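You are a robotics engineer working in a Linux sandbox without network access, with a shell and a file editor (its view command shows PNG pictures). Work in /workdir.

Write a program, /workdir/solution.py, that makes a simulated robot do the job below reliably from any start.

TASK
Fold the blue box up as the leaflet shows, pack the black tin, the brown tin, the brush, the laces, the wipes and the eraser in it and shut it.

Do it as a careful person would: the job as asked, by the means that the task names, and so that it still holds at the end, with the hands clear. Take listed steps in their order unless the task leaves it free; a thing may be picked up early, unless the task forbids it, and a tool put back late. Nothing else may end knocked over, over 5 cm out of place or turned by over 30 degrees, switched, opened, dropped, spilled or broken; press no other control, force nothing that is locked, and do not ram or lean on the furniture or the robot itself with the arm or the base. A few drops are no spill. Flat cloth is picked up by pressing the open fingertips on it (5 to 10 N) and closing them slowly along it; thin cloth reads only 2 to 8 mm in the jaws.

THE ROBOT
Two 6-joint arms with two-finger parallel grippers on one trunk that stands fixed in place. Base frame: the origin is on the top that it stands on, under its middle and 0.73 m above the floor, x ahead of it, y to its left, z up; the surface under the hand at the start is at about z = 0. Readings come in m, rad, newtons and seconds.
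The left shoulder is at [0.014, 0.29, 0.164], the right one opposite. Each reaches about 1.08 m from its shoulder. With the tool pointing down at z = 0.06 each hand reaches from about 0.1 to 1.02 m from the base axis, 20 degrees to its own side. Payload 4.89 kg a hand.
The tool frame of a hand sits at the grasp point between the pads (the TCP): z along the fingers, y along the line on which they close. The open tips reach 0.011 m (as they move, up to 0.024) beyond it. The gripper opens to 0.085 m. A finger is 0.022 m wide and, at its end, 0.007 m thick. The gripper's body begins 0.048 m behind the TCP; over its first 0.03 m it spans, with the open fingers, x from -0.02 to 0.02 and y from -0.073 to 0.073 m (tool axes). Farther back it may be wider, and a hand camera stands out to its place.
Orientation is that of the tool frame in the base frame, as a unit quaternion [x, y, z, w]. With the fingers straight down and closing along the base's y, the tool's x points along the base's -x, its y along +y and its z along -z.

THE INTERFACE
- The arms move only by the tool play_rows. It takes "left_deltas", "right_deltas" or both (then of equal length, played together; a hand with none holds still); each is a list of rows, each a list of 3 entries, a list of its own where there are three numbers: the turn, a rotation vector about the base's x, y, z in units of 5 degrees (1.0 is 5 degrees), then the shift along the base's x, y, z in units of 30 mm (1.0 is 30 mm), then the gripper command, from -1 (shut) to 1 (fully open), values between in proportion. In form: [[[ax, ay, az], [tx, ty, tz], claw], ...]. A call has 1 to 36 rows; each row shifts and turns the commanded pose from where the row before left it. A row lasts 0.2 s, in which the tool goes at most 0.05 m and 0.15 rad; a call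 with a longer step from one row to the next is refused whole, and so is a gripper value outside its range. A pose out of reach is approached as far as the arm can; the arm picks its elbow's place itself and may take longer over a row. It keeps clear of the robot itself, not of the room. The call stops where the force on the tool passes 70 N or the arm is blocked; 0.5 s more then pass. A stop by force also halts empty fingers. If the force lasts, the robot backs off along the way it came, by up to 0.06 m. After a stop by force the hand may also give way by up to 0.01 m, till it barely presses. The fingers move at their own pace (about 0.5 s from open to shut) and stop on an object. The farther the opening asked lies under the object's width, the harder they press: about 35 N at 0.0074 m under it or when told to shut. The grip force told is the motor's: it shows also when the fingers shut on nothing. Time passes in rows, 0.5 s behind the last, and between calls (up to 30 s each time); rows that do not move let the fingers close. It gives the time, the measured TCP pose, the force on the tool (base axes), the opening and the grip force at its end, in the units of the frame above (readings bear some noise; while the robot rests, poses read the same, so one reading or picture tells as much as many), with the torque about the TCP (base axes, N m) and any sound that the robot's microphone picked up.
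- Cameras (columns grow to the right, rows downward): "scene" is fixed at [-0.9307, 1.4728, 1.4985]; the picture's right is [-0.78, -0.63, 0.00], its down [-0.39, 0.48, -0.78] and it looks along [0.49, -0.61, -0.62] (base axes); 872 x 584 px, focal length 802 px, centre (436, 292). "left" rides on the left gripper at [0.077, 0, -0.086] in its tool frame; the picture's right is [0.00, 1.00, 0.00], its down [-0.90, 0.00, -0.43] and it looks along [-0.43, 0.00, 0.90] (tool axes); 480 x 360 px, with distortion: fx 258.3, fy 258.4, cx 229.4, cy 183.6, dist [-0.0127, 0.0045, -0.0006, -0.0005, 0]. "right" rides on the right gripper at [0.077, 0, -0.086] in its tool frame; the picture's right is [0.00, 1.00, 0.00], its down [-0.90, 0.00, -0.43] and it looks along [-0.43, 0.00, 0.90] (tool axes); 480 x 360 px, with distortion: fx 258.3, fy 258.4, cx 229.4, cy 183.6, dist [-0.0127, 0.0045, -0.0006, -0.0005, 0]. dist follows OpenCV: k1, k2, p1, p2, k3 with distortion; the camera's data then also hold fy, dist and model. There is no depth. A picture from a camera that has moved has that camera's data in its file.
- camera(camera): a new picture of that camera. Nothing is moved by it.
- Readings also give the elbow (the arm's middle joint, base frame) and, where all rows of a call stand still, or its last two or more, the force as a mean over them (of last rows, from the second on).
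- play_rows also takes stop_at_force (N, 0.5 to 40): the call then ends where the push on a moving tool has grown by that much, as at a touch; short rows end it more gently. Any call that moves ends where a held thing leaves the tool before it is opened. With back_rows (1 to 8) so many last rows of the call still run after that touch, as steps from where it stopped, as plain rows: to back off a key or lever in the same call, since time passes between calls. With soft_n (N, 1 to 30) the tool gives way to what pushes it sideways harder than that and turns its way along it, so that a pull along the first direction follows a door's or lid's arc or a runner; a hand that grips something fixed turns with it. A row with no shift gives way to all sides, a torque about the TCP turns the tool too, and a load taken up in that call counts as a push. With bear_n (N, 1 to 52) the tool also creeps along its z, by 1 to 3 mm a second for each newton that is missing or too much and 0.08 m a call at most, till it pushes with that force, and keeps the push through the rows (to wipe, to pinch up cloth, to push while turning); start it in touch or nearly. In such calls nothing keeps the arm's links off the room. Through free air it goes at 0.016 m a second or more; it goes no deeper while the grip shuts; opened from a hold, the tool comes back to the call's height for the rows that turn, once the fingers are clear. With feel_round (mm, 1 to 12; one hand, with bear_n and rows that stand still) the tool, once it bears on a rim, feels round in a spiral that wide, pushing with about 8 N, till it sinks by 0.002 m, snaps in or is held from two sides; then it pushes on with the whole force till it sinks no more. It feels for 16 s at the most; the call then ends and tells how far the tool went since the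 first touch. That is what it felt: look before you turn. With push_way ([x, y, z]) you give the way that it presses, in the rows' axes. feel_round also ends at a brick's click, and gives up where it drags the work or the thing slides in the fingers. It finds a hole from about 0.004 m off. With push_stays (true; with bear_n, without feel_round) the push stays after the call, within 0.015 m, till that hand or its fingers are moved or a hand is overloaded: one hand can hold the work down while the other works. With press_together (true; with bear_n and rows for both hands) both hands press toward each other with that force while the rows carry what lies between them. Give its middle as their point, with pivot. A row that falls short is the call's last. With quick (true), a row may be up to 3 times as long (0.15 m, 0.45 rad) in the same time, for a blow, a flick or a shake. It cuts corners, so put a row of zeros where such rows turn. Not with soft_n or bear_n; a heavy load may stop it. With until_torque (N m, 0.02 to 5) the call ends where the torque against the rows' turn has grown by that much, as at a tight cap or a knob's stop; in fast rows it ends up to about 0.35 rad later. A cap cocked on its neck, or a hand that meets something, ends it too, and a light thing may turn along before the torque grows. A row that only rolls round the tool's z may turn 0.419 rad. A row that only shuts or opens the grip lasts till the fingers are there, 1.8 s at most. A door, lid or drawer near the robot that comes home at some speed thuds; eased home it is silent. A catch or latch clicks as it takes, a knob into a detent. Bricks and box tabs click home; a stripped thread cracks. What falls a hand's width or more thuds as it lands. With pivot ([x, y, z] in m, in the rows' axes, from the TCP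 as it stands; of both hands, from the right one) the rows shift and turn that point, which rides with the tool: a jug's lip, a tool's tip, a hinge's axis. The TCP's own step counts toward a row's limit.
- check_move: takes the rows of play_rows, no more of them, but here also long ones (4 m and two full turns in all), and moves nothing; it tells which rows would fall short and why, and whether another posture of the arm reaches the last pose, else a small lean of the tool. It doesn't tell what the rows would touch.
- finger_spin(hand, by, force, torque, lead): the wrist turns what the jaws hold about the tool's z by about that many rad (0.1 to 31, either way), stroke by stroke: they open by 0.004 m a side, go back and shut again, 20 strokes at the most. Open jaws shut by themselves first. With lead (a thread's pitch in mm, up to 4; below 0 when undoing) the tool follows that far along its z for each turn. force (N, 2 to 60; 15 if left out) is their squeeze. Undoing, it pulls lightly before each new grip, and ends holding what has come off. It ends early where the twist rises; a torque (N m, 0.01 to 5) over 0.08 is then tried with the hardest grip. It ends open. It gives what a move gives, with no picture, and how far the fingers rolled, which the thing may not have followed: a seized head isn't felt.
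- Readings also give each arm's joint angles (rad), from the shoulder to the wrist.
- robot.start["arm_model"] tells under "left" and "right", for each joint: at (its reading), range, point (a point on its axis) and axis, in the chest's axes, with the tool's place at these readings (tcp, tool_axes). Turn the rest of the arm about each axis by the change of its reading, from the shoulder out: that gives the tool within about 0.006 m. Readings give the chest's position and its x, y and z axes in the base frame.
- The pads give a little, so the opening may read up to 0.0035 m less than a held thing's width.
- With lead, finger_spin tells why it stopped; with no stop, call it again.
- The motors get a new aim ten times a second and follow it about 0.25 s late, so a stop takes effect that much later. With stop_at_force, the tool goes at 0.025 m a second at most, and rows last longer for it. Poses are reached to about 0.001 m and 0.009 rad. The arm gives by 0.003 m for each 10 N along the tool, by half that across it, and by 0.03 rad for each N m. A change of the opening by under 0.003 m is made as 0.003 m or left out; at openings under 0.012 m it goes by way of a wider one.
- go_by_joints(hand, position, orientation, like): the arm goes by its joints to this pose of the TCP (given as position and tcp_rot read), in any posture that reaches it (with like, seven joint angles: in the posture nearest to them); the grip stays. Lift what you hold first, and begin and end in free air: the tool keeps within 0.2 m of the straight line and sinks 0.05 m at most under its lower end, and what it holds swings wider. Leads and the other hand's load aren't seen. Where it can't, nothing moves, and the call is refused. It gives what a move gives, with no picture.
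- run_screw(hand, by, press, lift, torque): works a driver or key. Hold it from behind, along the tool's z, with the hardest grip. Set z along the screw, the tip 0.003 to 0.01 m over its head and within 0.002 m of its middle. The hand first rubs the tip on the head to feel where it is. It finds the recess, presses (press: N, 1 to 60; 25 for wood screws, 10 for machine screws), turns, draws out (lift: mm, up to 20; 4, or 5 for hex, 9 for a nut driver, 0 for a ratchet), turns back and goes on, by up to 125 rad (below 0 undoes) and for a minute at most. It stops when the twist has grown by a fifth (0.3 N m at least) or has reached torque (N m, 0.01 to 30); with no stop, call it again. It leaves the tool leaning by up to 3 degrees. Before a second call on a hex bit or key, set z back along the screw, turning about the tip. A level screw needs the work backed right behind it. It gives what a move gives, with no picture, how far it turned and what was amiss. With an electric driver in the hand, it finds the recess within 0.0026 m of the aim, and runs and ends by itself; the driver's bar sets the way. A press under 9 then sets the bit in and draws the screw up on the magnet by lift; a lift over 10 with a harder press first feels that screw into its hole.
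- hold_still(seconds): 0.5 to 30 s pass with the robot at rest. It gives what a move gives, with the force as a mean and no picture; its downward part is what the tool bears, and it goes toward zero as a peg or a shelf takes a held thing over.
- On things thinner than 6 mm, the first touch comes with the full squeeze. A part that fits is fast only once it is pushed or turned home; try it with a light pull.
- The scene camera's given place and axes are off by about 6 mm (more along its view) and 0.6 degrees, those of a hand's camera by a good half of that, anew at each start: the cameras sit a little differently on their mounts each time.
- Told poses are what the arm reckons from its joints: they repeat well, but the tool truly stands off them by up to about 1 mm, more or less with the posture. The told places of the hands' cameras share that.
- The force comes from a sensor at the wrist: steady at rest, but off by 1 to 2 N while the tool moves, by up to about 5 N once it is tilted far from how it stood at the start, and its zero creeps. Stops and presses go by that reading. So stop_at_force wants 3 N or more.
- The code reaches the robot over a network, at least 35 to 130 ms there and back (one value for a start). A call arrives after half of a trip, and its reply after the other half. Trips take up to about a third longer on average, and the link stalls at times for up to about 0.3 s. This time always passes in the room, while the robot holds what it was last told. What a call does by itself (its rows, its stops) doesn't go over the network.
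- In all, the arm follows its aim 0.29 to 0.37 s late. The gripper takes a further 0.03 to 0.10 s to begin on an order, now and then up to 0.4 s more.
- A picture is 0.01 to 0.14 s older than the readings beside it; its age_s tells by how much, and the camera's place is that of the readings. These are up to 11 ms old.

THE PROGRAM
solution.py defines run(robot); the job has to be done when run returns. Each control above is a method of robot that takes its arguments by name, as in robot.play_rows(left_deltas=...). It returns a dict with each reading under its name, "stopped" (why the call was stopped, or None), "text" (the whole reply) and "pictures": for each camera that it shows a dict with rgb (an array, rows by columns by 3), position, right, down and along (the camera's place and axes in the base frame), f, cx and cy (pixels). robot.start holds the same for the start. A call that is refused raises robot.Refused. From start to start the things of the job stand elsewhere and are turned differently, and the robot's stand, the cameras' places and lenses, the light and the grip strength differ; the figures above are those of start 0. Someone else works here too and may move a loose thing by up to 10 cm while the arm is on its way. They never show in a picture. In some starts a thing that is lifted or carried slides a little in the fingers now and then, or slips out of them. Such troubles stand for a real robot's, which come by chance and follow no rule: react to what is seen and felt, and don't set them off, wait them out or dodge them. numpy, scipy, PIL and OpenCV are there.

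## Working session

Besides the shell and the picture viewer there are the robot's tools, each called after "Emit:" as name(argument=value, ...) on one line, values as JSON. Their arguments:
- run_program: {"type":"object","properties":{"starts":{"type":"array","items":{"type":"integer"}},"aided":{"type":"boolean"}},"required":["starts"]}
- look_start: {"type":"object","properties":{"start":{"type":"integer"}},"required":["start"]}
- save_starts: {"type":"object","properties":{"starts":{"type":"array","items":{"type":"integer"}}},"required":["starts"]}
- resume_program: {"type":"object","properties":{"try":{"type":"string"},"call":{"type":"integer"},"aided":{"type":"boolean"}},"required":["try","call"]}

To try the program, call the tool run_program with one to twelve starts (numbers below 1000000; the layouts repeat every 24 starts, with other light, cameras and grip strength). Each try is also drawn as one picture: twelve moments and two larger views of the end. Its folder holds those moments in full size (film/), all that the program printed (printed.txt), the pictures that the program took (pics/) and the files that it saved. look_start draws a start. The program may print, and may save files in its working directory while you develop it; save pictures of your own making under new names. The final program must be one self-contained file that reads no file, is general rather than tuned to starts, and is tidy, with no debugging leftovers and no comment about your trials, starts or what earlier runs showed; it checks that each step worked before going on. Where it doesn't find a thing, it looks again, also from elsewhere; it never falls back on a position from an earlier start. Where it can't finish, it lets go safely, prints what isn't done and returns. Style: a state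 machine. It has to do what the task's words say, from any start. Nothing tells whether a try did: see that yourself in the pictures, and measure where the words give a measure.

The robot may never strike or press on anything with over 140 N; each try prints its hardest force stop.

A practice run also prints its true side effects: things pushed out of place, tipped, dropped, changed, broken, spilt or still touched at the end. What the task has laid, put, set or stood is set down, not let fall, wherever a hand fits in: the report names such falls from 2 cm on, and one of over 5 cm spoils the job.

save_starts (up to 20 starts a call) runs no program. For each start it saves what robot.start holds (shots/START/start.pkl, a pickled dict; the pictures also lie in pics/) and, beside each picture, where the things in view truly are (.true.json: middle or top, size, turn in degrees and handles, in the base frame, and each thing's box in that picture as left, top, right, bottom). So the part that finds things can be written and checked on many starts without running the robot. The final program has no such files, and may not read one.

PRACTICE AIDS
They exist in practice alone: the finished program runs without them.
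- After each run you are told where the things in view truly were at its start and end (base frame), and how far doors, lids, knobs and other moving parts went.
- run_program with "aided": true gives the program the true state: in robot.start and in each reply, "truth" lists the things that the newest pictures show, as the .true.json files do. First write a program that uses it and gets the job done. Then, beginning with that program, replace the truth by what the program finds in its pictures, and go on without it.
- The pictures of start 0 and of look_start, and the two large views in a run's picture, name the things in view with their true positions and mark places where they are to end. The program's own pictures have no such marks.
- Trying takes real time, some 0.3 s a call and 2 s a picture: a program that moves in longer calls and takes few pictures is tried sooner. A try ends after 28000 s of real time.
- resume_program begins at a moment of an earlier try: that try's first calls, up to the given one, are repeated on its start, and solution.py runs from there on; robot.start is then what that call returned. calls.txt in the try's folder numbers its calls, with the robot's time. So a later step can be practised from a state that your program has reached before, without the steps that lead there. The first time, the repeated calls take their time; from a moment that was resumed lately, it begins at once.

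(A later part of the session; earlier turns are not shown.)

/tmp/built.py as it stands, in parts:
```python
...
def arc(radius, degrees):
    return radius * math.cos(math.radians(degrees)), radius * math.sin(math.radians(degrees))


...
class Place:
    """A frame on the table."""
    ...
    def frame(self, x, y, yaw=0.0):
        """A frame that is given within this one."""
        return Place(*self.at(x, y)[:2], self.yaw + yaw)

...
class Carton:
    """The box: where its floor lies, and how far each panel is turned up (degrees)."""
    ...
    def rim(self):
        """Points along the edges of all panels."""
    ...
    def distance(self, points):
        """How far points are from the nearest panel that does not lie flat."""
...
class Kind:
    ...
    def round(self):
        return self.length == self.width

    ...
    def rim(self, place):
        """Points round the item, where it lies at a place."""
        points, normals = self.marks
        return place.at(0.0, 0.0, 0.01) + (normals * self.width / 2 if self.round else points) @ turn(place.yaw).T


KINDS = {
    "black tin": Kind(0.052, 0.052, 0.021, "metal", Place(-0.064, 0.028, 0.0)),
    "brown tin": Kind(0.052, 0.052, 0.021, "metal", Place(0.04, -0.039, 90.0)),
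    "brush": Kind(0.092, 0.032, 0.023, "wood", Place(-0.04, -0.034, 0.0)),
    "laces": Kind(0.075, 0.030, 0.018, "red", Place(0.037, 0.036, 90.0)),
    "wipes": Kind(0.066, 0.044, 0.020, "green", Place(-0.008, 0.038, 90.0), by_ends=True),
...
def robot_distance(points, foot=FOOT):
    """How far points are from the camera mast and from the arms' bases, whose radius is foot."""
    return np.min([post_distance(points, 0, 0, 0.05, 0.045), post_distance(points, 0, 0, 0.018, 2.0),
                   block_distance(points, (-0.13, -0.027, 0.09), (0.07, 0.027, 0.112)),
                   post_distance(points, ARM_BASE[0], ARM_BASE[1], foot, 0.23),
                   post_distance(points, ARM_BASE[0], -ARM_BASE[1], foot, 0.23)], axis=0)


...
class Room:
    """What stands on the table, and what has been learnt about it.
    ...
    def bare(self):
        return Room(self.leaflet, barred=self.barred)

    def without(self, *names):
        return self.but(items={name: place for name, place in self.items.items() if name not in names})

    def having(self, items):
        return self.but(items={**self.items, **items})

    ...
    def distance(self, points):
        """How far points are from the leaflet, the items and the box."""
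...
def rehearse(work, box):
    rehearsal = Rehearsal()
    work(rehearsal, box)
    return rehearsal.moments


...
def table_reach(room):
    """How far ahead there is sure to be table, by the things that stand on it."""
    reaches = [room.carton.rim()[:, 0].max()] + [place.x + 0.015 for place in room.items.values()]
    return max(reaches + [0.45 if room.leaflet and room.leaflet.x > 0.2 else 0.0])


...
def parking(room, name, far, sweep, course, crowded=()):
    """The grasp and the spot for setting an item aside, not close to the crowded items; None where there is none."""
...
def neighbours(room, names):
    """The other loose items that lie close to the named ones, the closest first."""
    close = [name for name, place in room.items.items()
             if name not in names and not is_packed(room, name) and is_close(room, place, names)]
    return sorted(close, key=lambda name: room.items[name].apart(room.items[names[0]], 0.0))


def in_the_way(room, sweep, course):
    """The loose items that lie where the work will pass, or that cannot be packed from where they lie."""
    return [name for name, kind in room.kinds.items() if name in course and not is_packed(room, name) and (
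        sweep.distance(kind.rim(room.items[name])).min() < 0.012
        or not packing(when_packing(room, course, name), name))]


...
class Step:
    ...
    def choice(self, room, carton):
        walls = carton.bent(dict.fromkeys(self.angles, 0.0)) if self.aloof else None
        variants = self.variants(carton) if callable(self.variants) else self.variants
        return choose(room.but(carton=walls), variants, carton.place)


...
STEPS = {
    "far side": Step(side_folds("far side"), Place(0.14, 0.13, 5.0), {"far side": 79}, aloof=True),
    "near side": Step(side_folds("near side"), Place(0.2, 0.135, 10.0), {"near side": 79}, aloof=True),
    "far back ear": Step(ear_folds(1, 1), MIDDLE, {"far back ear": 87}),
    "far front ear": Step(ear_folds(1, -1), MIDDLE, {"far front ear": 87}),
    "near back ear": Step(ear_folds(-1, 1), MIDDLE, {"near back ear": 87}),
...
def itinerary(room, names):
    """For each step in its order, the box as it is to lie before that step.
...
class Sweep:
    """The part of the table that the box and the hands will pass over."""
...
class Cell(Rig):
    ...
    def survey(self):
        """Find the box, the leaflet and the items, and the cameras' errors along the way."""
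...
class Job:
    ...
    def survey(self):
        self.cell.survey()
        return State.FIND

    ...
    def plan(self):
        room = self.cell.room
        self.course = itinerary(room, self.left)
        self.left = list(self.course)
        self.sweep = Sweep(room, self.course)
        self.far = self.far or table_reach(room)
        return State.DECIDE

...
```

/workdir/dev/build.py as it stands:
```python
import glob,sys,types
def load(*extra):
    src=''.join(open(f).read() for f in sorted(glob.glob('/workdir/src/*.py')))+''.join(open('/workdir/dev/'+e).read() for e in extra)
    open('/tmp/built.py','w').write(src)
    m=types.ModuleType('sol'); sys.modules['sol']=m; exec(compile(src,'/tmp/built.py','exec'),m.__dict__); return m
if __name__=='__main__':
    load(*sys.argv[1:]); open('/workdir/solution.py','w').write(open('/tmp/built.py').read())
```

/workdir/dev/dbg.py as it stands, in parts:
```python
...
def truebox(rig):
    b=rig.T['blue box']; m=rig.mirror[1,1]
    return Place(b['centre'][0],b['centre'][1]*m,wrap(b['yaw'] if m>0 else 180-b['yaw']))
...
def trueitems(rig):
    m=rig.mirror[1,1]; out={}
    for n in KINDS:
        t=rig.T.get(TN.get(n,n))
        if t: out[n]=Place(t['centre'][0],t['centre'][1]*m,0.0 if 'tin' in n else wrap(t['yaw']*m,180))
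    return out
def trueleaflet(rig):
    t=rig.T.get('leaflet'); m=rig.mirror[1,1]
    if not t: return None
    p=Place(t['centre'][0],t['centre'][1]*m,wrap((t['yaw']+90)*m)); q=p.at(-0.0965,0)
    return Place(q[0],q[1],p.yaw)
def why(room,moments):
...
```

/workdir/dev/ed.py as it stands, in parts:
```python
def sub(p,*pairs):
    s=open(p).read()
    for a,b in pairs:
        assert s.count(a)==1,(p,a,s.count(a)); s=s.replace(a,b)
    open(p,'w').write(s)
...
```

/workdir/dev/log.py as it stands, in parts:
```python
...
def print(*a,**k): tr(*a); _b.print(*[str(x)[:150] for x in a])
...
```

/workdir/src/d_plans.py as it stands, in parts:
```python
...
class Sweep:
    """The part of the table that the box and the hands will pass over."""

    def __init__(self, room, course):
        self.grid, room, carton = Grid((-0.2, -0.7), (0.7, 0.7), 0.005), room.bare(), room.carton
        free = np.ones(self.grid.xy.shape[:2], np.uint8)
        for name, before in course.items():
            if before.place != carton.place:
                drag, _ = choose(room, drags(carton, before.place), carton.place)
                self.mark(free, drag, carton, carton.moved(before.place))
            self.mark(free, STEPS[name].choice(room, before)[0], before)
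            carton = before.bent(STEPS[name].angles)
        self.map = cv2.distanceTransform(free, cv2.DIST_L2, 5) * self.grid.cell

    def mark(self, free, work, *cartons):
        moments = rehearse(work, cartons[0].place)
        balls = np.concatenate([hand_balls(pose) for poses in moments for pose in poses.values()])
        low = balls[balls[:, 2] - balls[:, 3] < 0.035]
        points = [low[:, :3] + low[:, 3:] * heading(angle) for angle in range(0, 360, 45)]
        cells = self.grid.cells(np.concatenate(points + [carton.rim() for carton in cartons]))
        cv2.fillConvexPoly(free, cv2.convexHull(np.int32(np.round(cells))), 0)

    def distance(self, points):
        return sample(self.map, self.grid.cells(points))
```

Emit:
resume_program(try="073_start41", call=637, aided=true)

```text
start 41: the program ran to its end; ended at 1406 s after 137 calls; force stops 0; side effects: none; picture: runs/077_start41/film.png
truly, at the start (base frame, m): blue box middle [0.169, 0.181, 0.002], turned 12.0 degrees; black tin middle [0.013, -0.116, 0.011], turned -105.0 degrees; blue box inside top [0.168, 0.183, 0.003], turned 12.0 degrees; brown tin middle [0.187, -0.377, 0.011], turned -171.0 degrees; brush middle [0.122, -0.193, 0.012], turned 174.0 degrees; laces middle [0.146, -0.29, 0.009], turned 12.0 degrees; wipes middle [0.295, -0.131, 0.01], turned 137.0 degrees; eraser middle [0.418, -0.186, 0.009], turned -140.0 degrees; leaflet middle [0.56, 0.1, 0.133], turned -84.0 degrees; blue box right front ear middle [0.323, 0.1, 0.002], turned to -0.0 degrees (shut 90.0, open 0.0); leaflet middle [0.644, -0.88, 0.133], turned -90.0 degrees; blue box inner wall middle [0.206, 0.013, 0.002], turned to -0.0 degrees (shut 90.0, open 0.0); blue box wall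 top middle [0.199, 0.041, 0.002], turned to -0.0 degrees (shut 90.0, open 0.0); blue box front wall middle [0.193, 0.071, 0.002], turned to -0.0 degrees (shut 90.0, open 0.0); blue box right side middle [0.299, 0.21, 0.002], turned to 0.0 degrees (shut 90.0, open 0.0)
truly, at the end (base frame, m): blue box wall top middle [0.22, -0.175, 0.055], turned to 85.1 degrees (shut 90.0, open 0.0); blue box front wall middle [0.22, -0.178, 0.028], turned to 89.5 degrees (shut 90.0, open 0.0); blue box inner wall middle [0.22, -0.171, 0.029], turned to 94.1 degrees (shut 90.0, open 0.0); blue box lid flap middle [0.22, -0.166, 0.03], turned to 86.5 degrees (shut 90.0, open 0.0); blue box lid middle [0.22, -0.084, 0.053], turned to 93.2 degrees (shut 90.0, open 0.0); blue box right lid wing middle [0.321, -0.087, 0.033], turned to 91.8 degrees (shut 90.0, open 0.0); blue box right side middle [0.327, -0.091, 0.028], turned to 89.4 degrees (shut 90.0, open 0.0); blue box left lid wing middle [0.119, -0.087, 0.033], turned to 92.4 degrees (shut 90.0, open 0.0); blue box left side middle [0.114, -0.091, 0.028], turned to 90.5 degrees (shut 90.0, open 0.0); blue box back wall middle [0.22, -0.004, 0.028], turned to 87.7 degrees (shut 90.0, open 0.0); leaflet middle [0.56, 0.1, 0.133], turned -84.0 degrees; finished boot middle [0.637, -0.46, 0.045], turned -82.0 degrees
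truly, parts that move: blue box right front ear turns from 90 (shut) to 0 (open) degrees: -0 at the start, -0 to 89.6 on the way, 89.6 at the end; blue box inner wall turns from 90 (shut) to 0 (open) degrees: -0 at the start, -0 to 94.1 on the way, 94.1 at the end; blue box wall top turns from 90 (shut) to 0 (open) degrees: -0 at the start, -0 to 91.9 on the way, 85.1 at the end; blue box front wall turns from 90 (shut) to 0 (open) degrees: -0 at the start, -0 to 90.5 on the way, 89.5 at the end; blue box right side turns from 90 (shut) to 0 (open) degrees: 0 at the start, 0 to 89.5 on the way, 89.4 at the end; blue box right back ear turns from 90 (shut) to 0 (open) degrees: 85.9 at the start, 85.9 to 89.5 on the way, 89.5 at the end; blue box back wall turns from 90 (shut) to 0 (open) degrees: 0 at the start, 0 to 90.5 on the way, 87.7 at the end; blue box left back ear turns from 90 (shut) to 0 (open) degrees: 87.9 at the start, 87.9 to 89.5 on the way, 89.5 at the end
fold (lid): sabotage after raise
fold (lid): sabotage before tuck
The box is folded, packed and shut.
```

```bash
cd /workdir && cat > /tmp/x10.py <<'EOF'
import sys,itertools,time; sys.path.insert(0,'/workdir/dev')
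import build,data,numpy as np
S=build.load('dbg.py')
for s in eval(sys.argv[1]):
    r=data.R(data.survey(s)[1]); room=S.Room(S.trueleaflet(r),S.Carton(S.truebox(r)),S.trueitems(r))
    course=S.itinerary(room,list(S.STEPS)); far=S.table_reach(room)
    print(s,'far %.3f'%far,room.leaflet,sorted({tuple(np.round(S.astuple(c.place),3).tolist()) for c in course.values()}))
    c=course['lid']; w,g=S.STEPS['lid'].choice(room.bare(),c); print('  lid',w.keywords,g,S.why(room.bare(),S.rehearse(w,c.place)))
    sweep=S.Sweep(room,course)
    for n in S.in_the_way(room,sweep,course): print('  ',n,np.round(S.astuple(room.items[n]),3),(S.parking(room,n,far,sweep,course) or [0,0])[1])
EOF
OMP_NUM_THREADS=1 python /tmp/x10.py "[21,12]"; cp -r src /tmp/src_new; cp /tmp/src_075/* src/;  OMP_NUM_THREADS=1 python /tmp/x10.py "[21,12]"; cp /tmp/src_new/* src/
```

```text
21 far 0.322 Place(x=np.float64(-0.15302863709696163), y=np.float64(0.08908699670532859), yaw=np.float64(-174.0)) [(0.162, 0.181, 0.0), (0.2, -0.06, 15.0), (0.2, 0.015, 8.0), (0.2, 0.135, 10.0), (0.22, -0.09, 0.0)]
  lid {'tilt': 6, 'raised': False, 'short': 0.0} 0.01837230991366743 (0.0184, 'AB', '(41, 21)', 20, 57)
   black tin [ 0.205 -0.118  0.   ] 0
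   brush [  0.087  -0.097 -89.   ] Place(x=np.float64(0.2750000000000001), y=np.float64(-0.3899999999999999), yaw=0)
   laces [ 0.203 -0.328 27.   ] Place(x=np.float64(0.2750000000000001), y=np.float64(-0.3899999999999999), yaw=0)
   wipes [ -0.006  -0.265 -40.   ] Place(x=np.float64(0.2900000000000001), y=np.float64(-0.4049999999999999), yaw=270)
   eraser [ 0.165 -0.243 23.   ] Place(x=np.float64(0.30500000000000005), y=np.float64(-0.3899999999999999), yaw=90)
12 far 0.450 Place(x=np.float64(0.48071659104956704), y=np.float64(0.1487861304942559), yaw=np.float64(17.0)) [(0.153, 0.222, 10.0), (0.2, -0.06, 15.0), (0.2, 0.015, 8.0), (0.2, 0.135, 10.0), (0.22, -0.09, 0.0)]
  lid {'tilt': 6, 'raised': False, 'short': 0.0} 0.01837230991366743 (0.0184, 'AB', '(41, 21)', 20, 57)
   black tin [ 0.191 -0.249  0.   ] Place(x=np.float64(0.3650000000000001), y=np.float64(-0.3749999999999999), yaw=0)
   brown tin [ 0.222 -0.036  0.   ] Place(x=np.float64(0.3650000000000001), y=np.float64(-0.3749999999999999), yaw=0)
   brush [  0.395  -0.119 -66.   ] Place(x=np.float64(0.3650000000000001), y=np.float64(-0.3749999999999999), yaw=0)
   laces [ 0.094 -0.055 54.   ] Place(x=np.float64(0.3650000000000001), y=np.float64(-0.3749999999999999), yaw=180)
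   wipes [ 0.321 -0.014 65.   ] Place(x=np.float64(0.3650000000000001), y=np.float64(-0.3749999999999999), yaw=0)
   eraser [  0.181  -0.148 -83.   ] Place(x=np.float64(0.3650000000000001), y=np.float64(-0.3749999999999999), yaw=0)
21 far 0.322 Place(x=np.float64(-0.15302863709696163), y=np.float64(0.08908699670532859), yaw=np.float64(-174.0)) [(0.162, 0.181, 0.0), (0.2, -0.06, 15.0), (0.2, 0.015, 8.0), (0.2, 0.135, 10.0), (0.22, -0.09, 0.0)]
  lid {'tilt': 6, 'raised': False, 'short': 0.0} 0.01837230991366743 (0.0184, 'AB', '(41, 21)', 20, 55)
   black tin [ 0.205 -0.118  0.   ] Place(x=np.float64(0.2900000000000001), y=np.float64(-0.2849999999999998), yaw=0)
   brush [  0.087  -0.097 -89.   ] Place(x=np.float64(0.30500000000000005), y=np.float64(-0.3749999999999999), yaw=90)
   wipes [ -0.006  -0.265 -40.   ] Place(x=np.float64(0.2900000000000001), y=np.float64(-0.3749999999999999), yaw=270)
12 far 0.450 Place(x=np.float64(0.48071659104956704), y=np.float64(0.1487861304942559), yaw=np.float64(17.0)) [(0.153, 0.222, 10.0), (0.2, -0.06, 15.0), (0.2, 0.015, 8.0), (0.2, 0.135, 10.0), (0.22, -0.09, 0.0)]
  lid {'tilt': 6, 'raised': False, 'short': 0.0} 0.01837230991366743 (0.0184, 'AB', '(41, 21)', 20, 55)
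   brown tin [ 0.222 -0.036  0.   ] Place(x=np.float64(0.3650000000000001), y=np.float64(-0.3749999999999999), yaw=0)
   brush [  0.395  -0.119 -66.   ] Place(x=np.float64(0.3650000000000001), y=np.float64(-0.3749999999999999), yaw=0)
   laces [ 0.094 -0.055 54.   ] Place(x=np.float64(0.3650000000000001), y=np.float64(-0.3749999999999999), yaw=180)
   wipes [ 0.321 -0.014 65.   ] Place(x=np.float64(0.3650000000000001), y=np.float64(-0.3749999999999999), yaw=0)
   eraser [  0.181  -0.148 -83.   ] Place(x=np.float64(0.3650000000000001), y=np.float64(-0.3749999999999999), yaw=0)
```

```bash
cd /workdir && cat > /tmp/e3.py <<'EOF'
import sys; sys.path.insert(0,'/workdir/dev')
from ed import sub, between
sub('src/d_plans.py',
('''    """The part of the table that the box and the hands will pass over."""''','''    """The part of the table that the box and the hands will pass over while items lie about."""'''),
('''        for name, before in course.items():
            if before.place != carton.place:''','''        for name, before in itertools.takewhile(lambda step: step[0] != "lid", course.items()):
            if before.place != carton.place:'''))
EOF
python /tmp/e3.py; awk 'length>120' src/*.py
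OMP_NUM_THREADS=1 python dev/sim.py "range(0,12)" > /tmp/s1.txt 2>&1 &
OMP_NUM_THREADS=1 python dev/sim.py "range(12,24)" > /tmp/s2.txt 2>&1; wait;  cat /tmp/s1.txt /tmp/s2.txt | grep -v "^The box"; python dev/build.py dbg.py log.py
```

```text
0 fB18 DA50 fA16 DB63 f28 f31 f20 f13 fB27 r24 l11 DB67 fB10 fA17 DB67 fA14 s18 5 left [] calls 445 rows 3480 41s
1 fB27 fA24 DB63 f28 f31 f20 f13 fB23 r24 l11 DB67 fB10 fA17 DB34 fA14 s18 2 left [] calls 402 rows 3159 17s
2 fB17 DB31 fB24 DB21 fA16 DB21 f28 f28 f20 f13 r24 l11 DB33 fB10 fA17 DB63 fA14 s18 5 left [] calls 457 rows 3620 37s
3 fB17 DB21 fA16 DB13 f28 f18 f20 f13 fB27 r24 l11 DB29 fB10 fA17 DB67 fA14 s18 5 left [] calls 444 rows 3502 31s
4 fB13 DA38 fA16 DB44 f28 f31 f20 f13 fB27 r24 l11 DB67 fB10 fA17 DB67 fA14 s18 5 left [] calls 444 rows 3508 26s
5 fB27 DB43 fA16 DB63 f28 f31 f20 f13 fB27 r24 l11 DB67 fB10 fA17 DB63 fA14 s18 4 left [] calls 434 rows 3432 18s
6 n10 fB9 DB17 fA16 DB17 f25 f28 f20 f13 fB27 r24 l11 DB39 fB10 fA17 DB67 fA14 s18 7 left [] calls 459 rows 3546 33s
7 fB12 DA41 fA16 DB50 f28 f31 f20 f13 fB24 r24 l11 DB67 fB10 fA17 DB67 fA14 s18 4 left [] calls 435 rows 3432 34s
8 fB12 DB17 fA16 DB63 f28 f31 f20 f13 fB27 r24 l11 DB67 fB10 fA17 DB67 fA14 s18 6 left [] calls 454 rows 3589 25s
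9 fB20 DB32 fA16 DB63 f28 f31 f20 f13 fB27 r24 l11 DB67 fB10 fA17 DB67 fA14 s18 4 left [] calls 434 rows 3428 30s
10 fB14 DB30 fB11 DB60 fA16 DB60 f28 f20 f20 f13 r24 l11 DB67 fB10 fA17 DB28 fA14 s18 5 left [] calls 456 rows 3615 39s
11 fB22 fA17 DB53 f28 f31 f20 f13 fB27 r24 l11 DB67 fB10 fA17 DB67 fA14 s18 4 left [] calls 424 rows 3352 37s
12 fB16 DB15 fA16 DB63 f28 f31 f20 f13 fB24 r24 l11 DB67 fB10 fA17 DB48 fA14 s18 5 left [] calls 445 rows 3551 26s
13 fB22 DA38 fA16 DB42 f28 f31 f20 f13 fB27 r24 l11 DB50 fB10 fA17 DB40 fA14 s18 5 left [] calls 443 rows 3560 29s
14 fB11 DA37 fA16 DB37 f28 f31 f20 f13 fB27 r24 l11 DB67 fB10 fA17 DB67 fA14 s18 4 left [] calls 437 rows 3505 25s
15 n10 fB11 DB31 fB22 DB38 fA16 DB38 f28 f31 f20 f13 r24 l11 DB52 fB10 fA17 DB67 fA14 s18 6 left [] calls 464 rows 3732 32s
16 fB22 DB44 fA16 DB44 f28 f31 f20 f13 fB27 r24 l11 DB54 fB10 fA17 DB55 fA14 s18 4 left [] calls 436 rows 3427 32s
17 fB23 DB50 fA16 DB63 f28 f27 f20 f13 fB27 r24 l11 DB61 fB10 fA17 DB34 fA14 s18 4 left [] calls 434 rows 3401 23s
18 n10 fA19 fB17 DB63 f28 f31 f20 f13 fB27 r24 l11 DB67 fB10 fA17 DB67 fA14 s18 4 left [] calls 415 rows 3251 19s
19 n10 fB8 DB31 fB24 DB57 fA16 DB47 f28 f31 f20 f13 r24 l11 DB55 fB10 fA17 DB67 fA14 s18 7 left [] calls 472 rows 3828 36s
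20 fB14 DB28 fB27 DB63 fA16 DB63 f28 f31 f20 f13 r24 l11 DB67 fB10 fA17 DB67 fA14 s18 6 left [] calls 467 rows 3644 30s
21 fB27 DB58 fA16 DB63 f28 f31 f20 f13 fB27 r24 l11 DB67 fB10 fA17 DB67 fA14 s18 3 left [] calls 424 rows 3382 26s
22 fB17 DB30 fA16 DB27 f20 f20 f20 f13 fB27 r24 l10 DB37 fB10 fA17 DB38 fA14 s18 3 left [] calls 423 rows 3288 30s
23 fB20 DA44 fA16 DB63 f28 f31 f20 f13 fB27 r24 l11 DB67 fB10 fA17 DB62 fA14 s18 4 left [] calls 437 rows 3495 54s
```

```bash
cd /workdir && rm -rf /tmp/src_078 && cp -r src /tmp/src_078
cat > dev/mc.py <<'EOF'
"""Monte Carlo of the parking planner: items displaced at random moments"""
import sys,time; sys.path.insert(0,'/workdir/dev')
import build,data,numpy as np
from functools import partial
S=build.load('dbg.py')
def trial(s,seed,room,course,sweep,far):
    rng=np.random.default_rng(seed); when=rng.integers(0,4); log=[]; 
    room=room.having({n:S.Place(p.x+rng.normal(0,.002),p.y+rng.normal(0,.002),p.yaw+rng.normal(0,2)) for n,p in room.items.items()})
    for k in range(16):
        if k==when:
            for _ in range(200):
                n=list(S.KINDS)[rng.integers(6)]; p=room.items[n]; q=p.frame(*S.arc(rng.uniform(.03,.1),rng.uniform(0,360)),rng.uniform(-30,30)); rim=S.KINDS[n].rim(q)
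                card=np.linalg.norm(rim[:,None,:2]-room.carton.rim()[:,:2],axis=2).min()
                if room.without(n).distance(rim).min()>.01 and card>.015 and S.robot_distance(rim).min()>.01 and q.x>-.02 and q.y>-.55: room=room.having({n:q}); log.append('[%s>%.2f,%.2f]'%(n[:3],q.x,q.y)); break
        names=S.in_the_way(room,sweep,course)
        if not names:
            if k>=when: return True,log
            continue
        aside=partial(S.parking,sweep=sweep,course=course); done=False
        for tag,plan,c in(('',aside,names),('N',S.nudging,names),('C',partial(aside,crowded=names),S.neighbours(room,names))):
            for n in c:
                ch=plan(room,n,far)
                if ch: room=room.having({n:ch[1]}); log.append(tag+n[:3]); done=True; break
            if done: break
        if not done: return False,log+['STUCK']+[(n,np.round(S.astuple(room.items[n]),3).tolist()) for n in names]
    return False,log
for s in eval(sys.argv[1]):
    r=data.R(data.survey(s)[1]); room=S.Room(S.trueleaflet(r),S.Carton(S.truebox(r)),S.trueitems(r))
    course=S.itinerary(room,list(S.STEPS)); far=S.table_reach(room); sweep=S.Sweep(room,course); ok=0
    for seed in eval(sys.argv[2]):
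        good,log=trial(s,seed+100*s,room,course,sweep,far); ok+=good
        if not good: print(s,seed,*log,flush=True)
    print('layout',s,'ok',ok,flush=True)
EOF
(OMP_NUM_THREADS=1 nice python dev/mc.py "[21,1,6,15,18,19,2,10,20]" "range(8)" > /tmp/mc1.txt 2>&1 &); sleep 1
```

```text
(no output)
```

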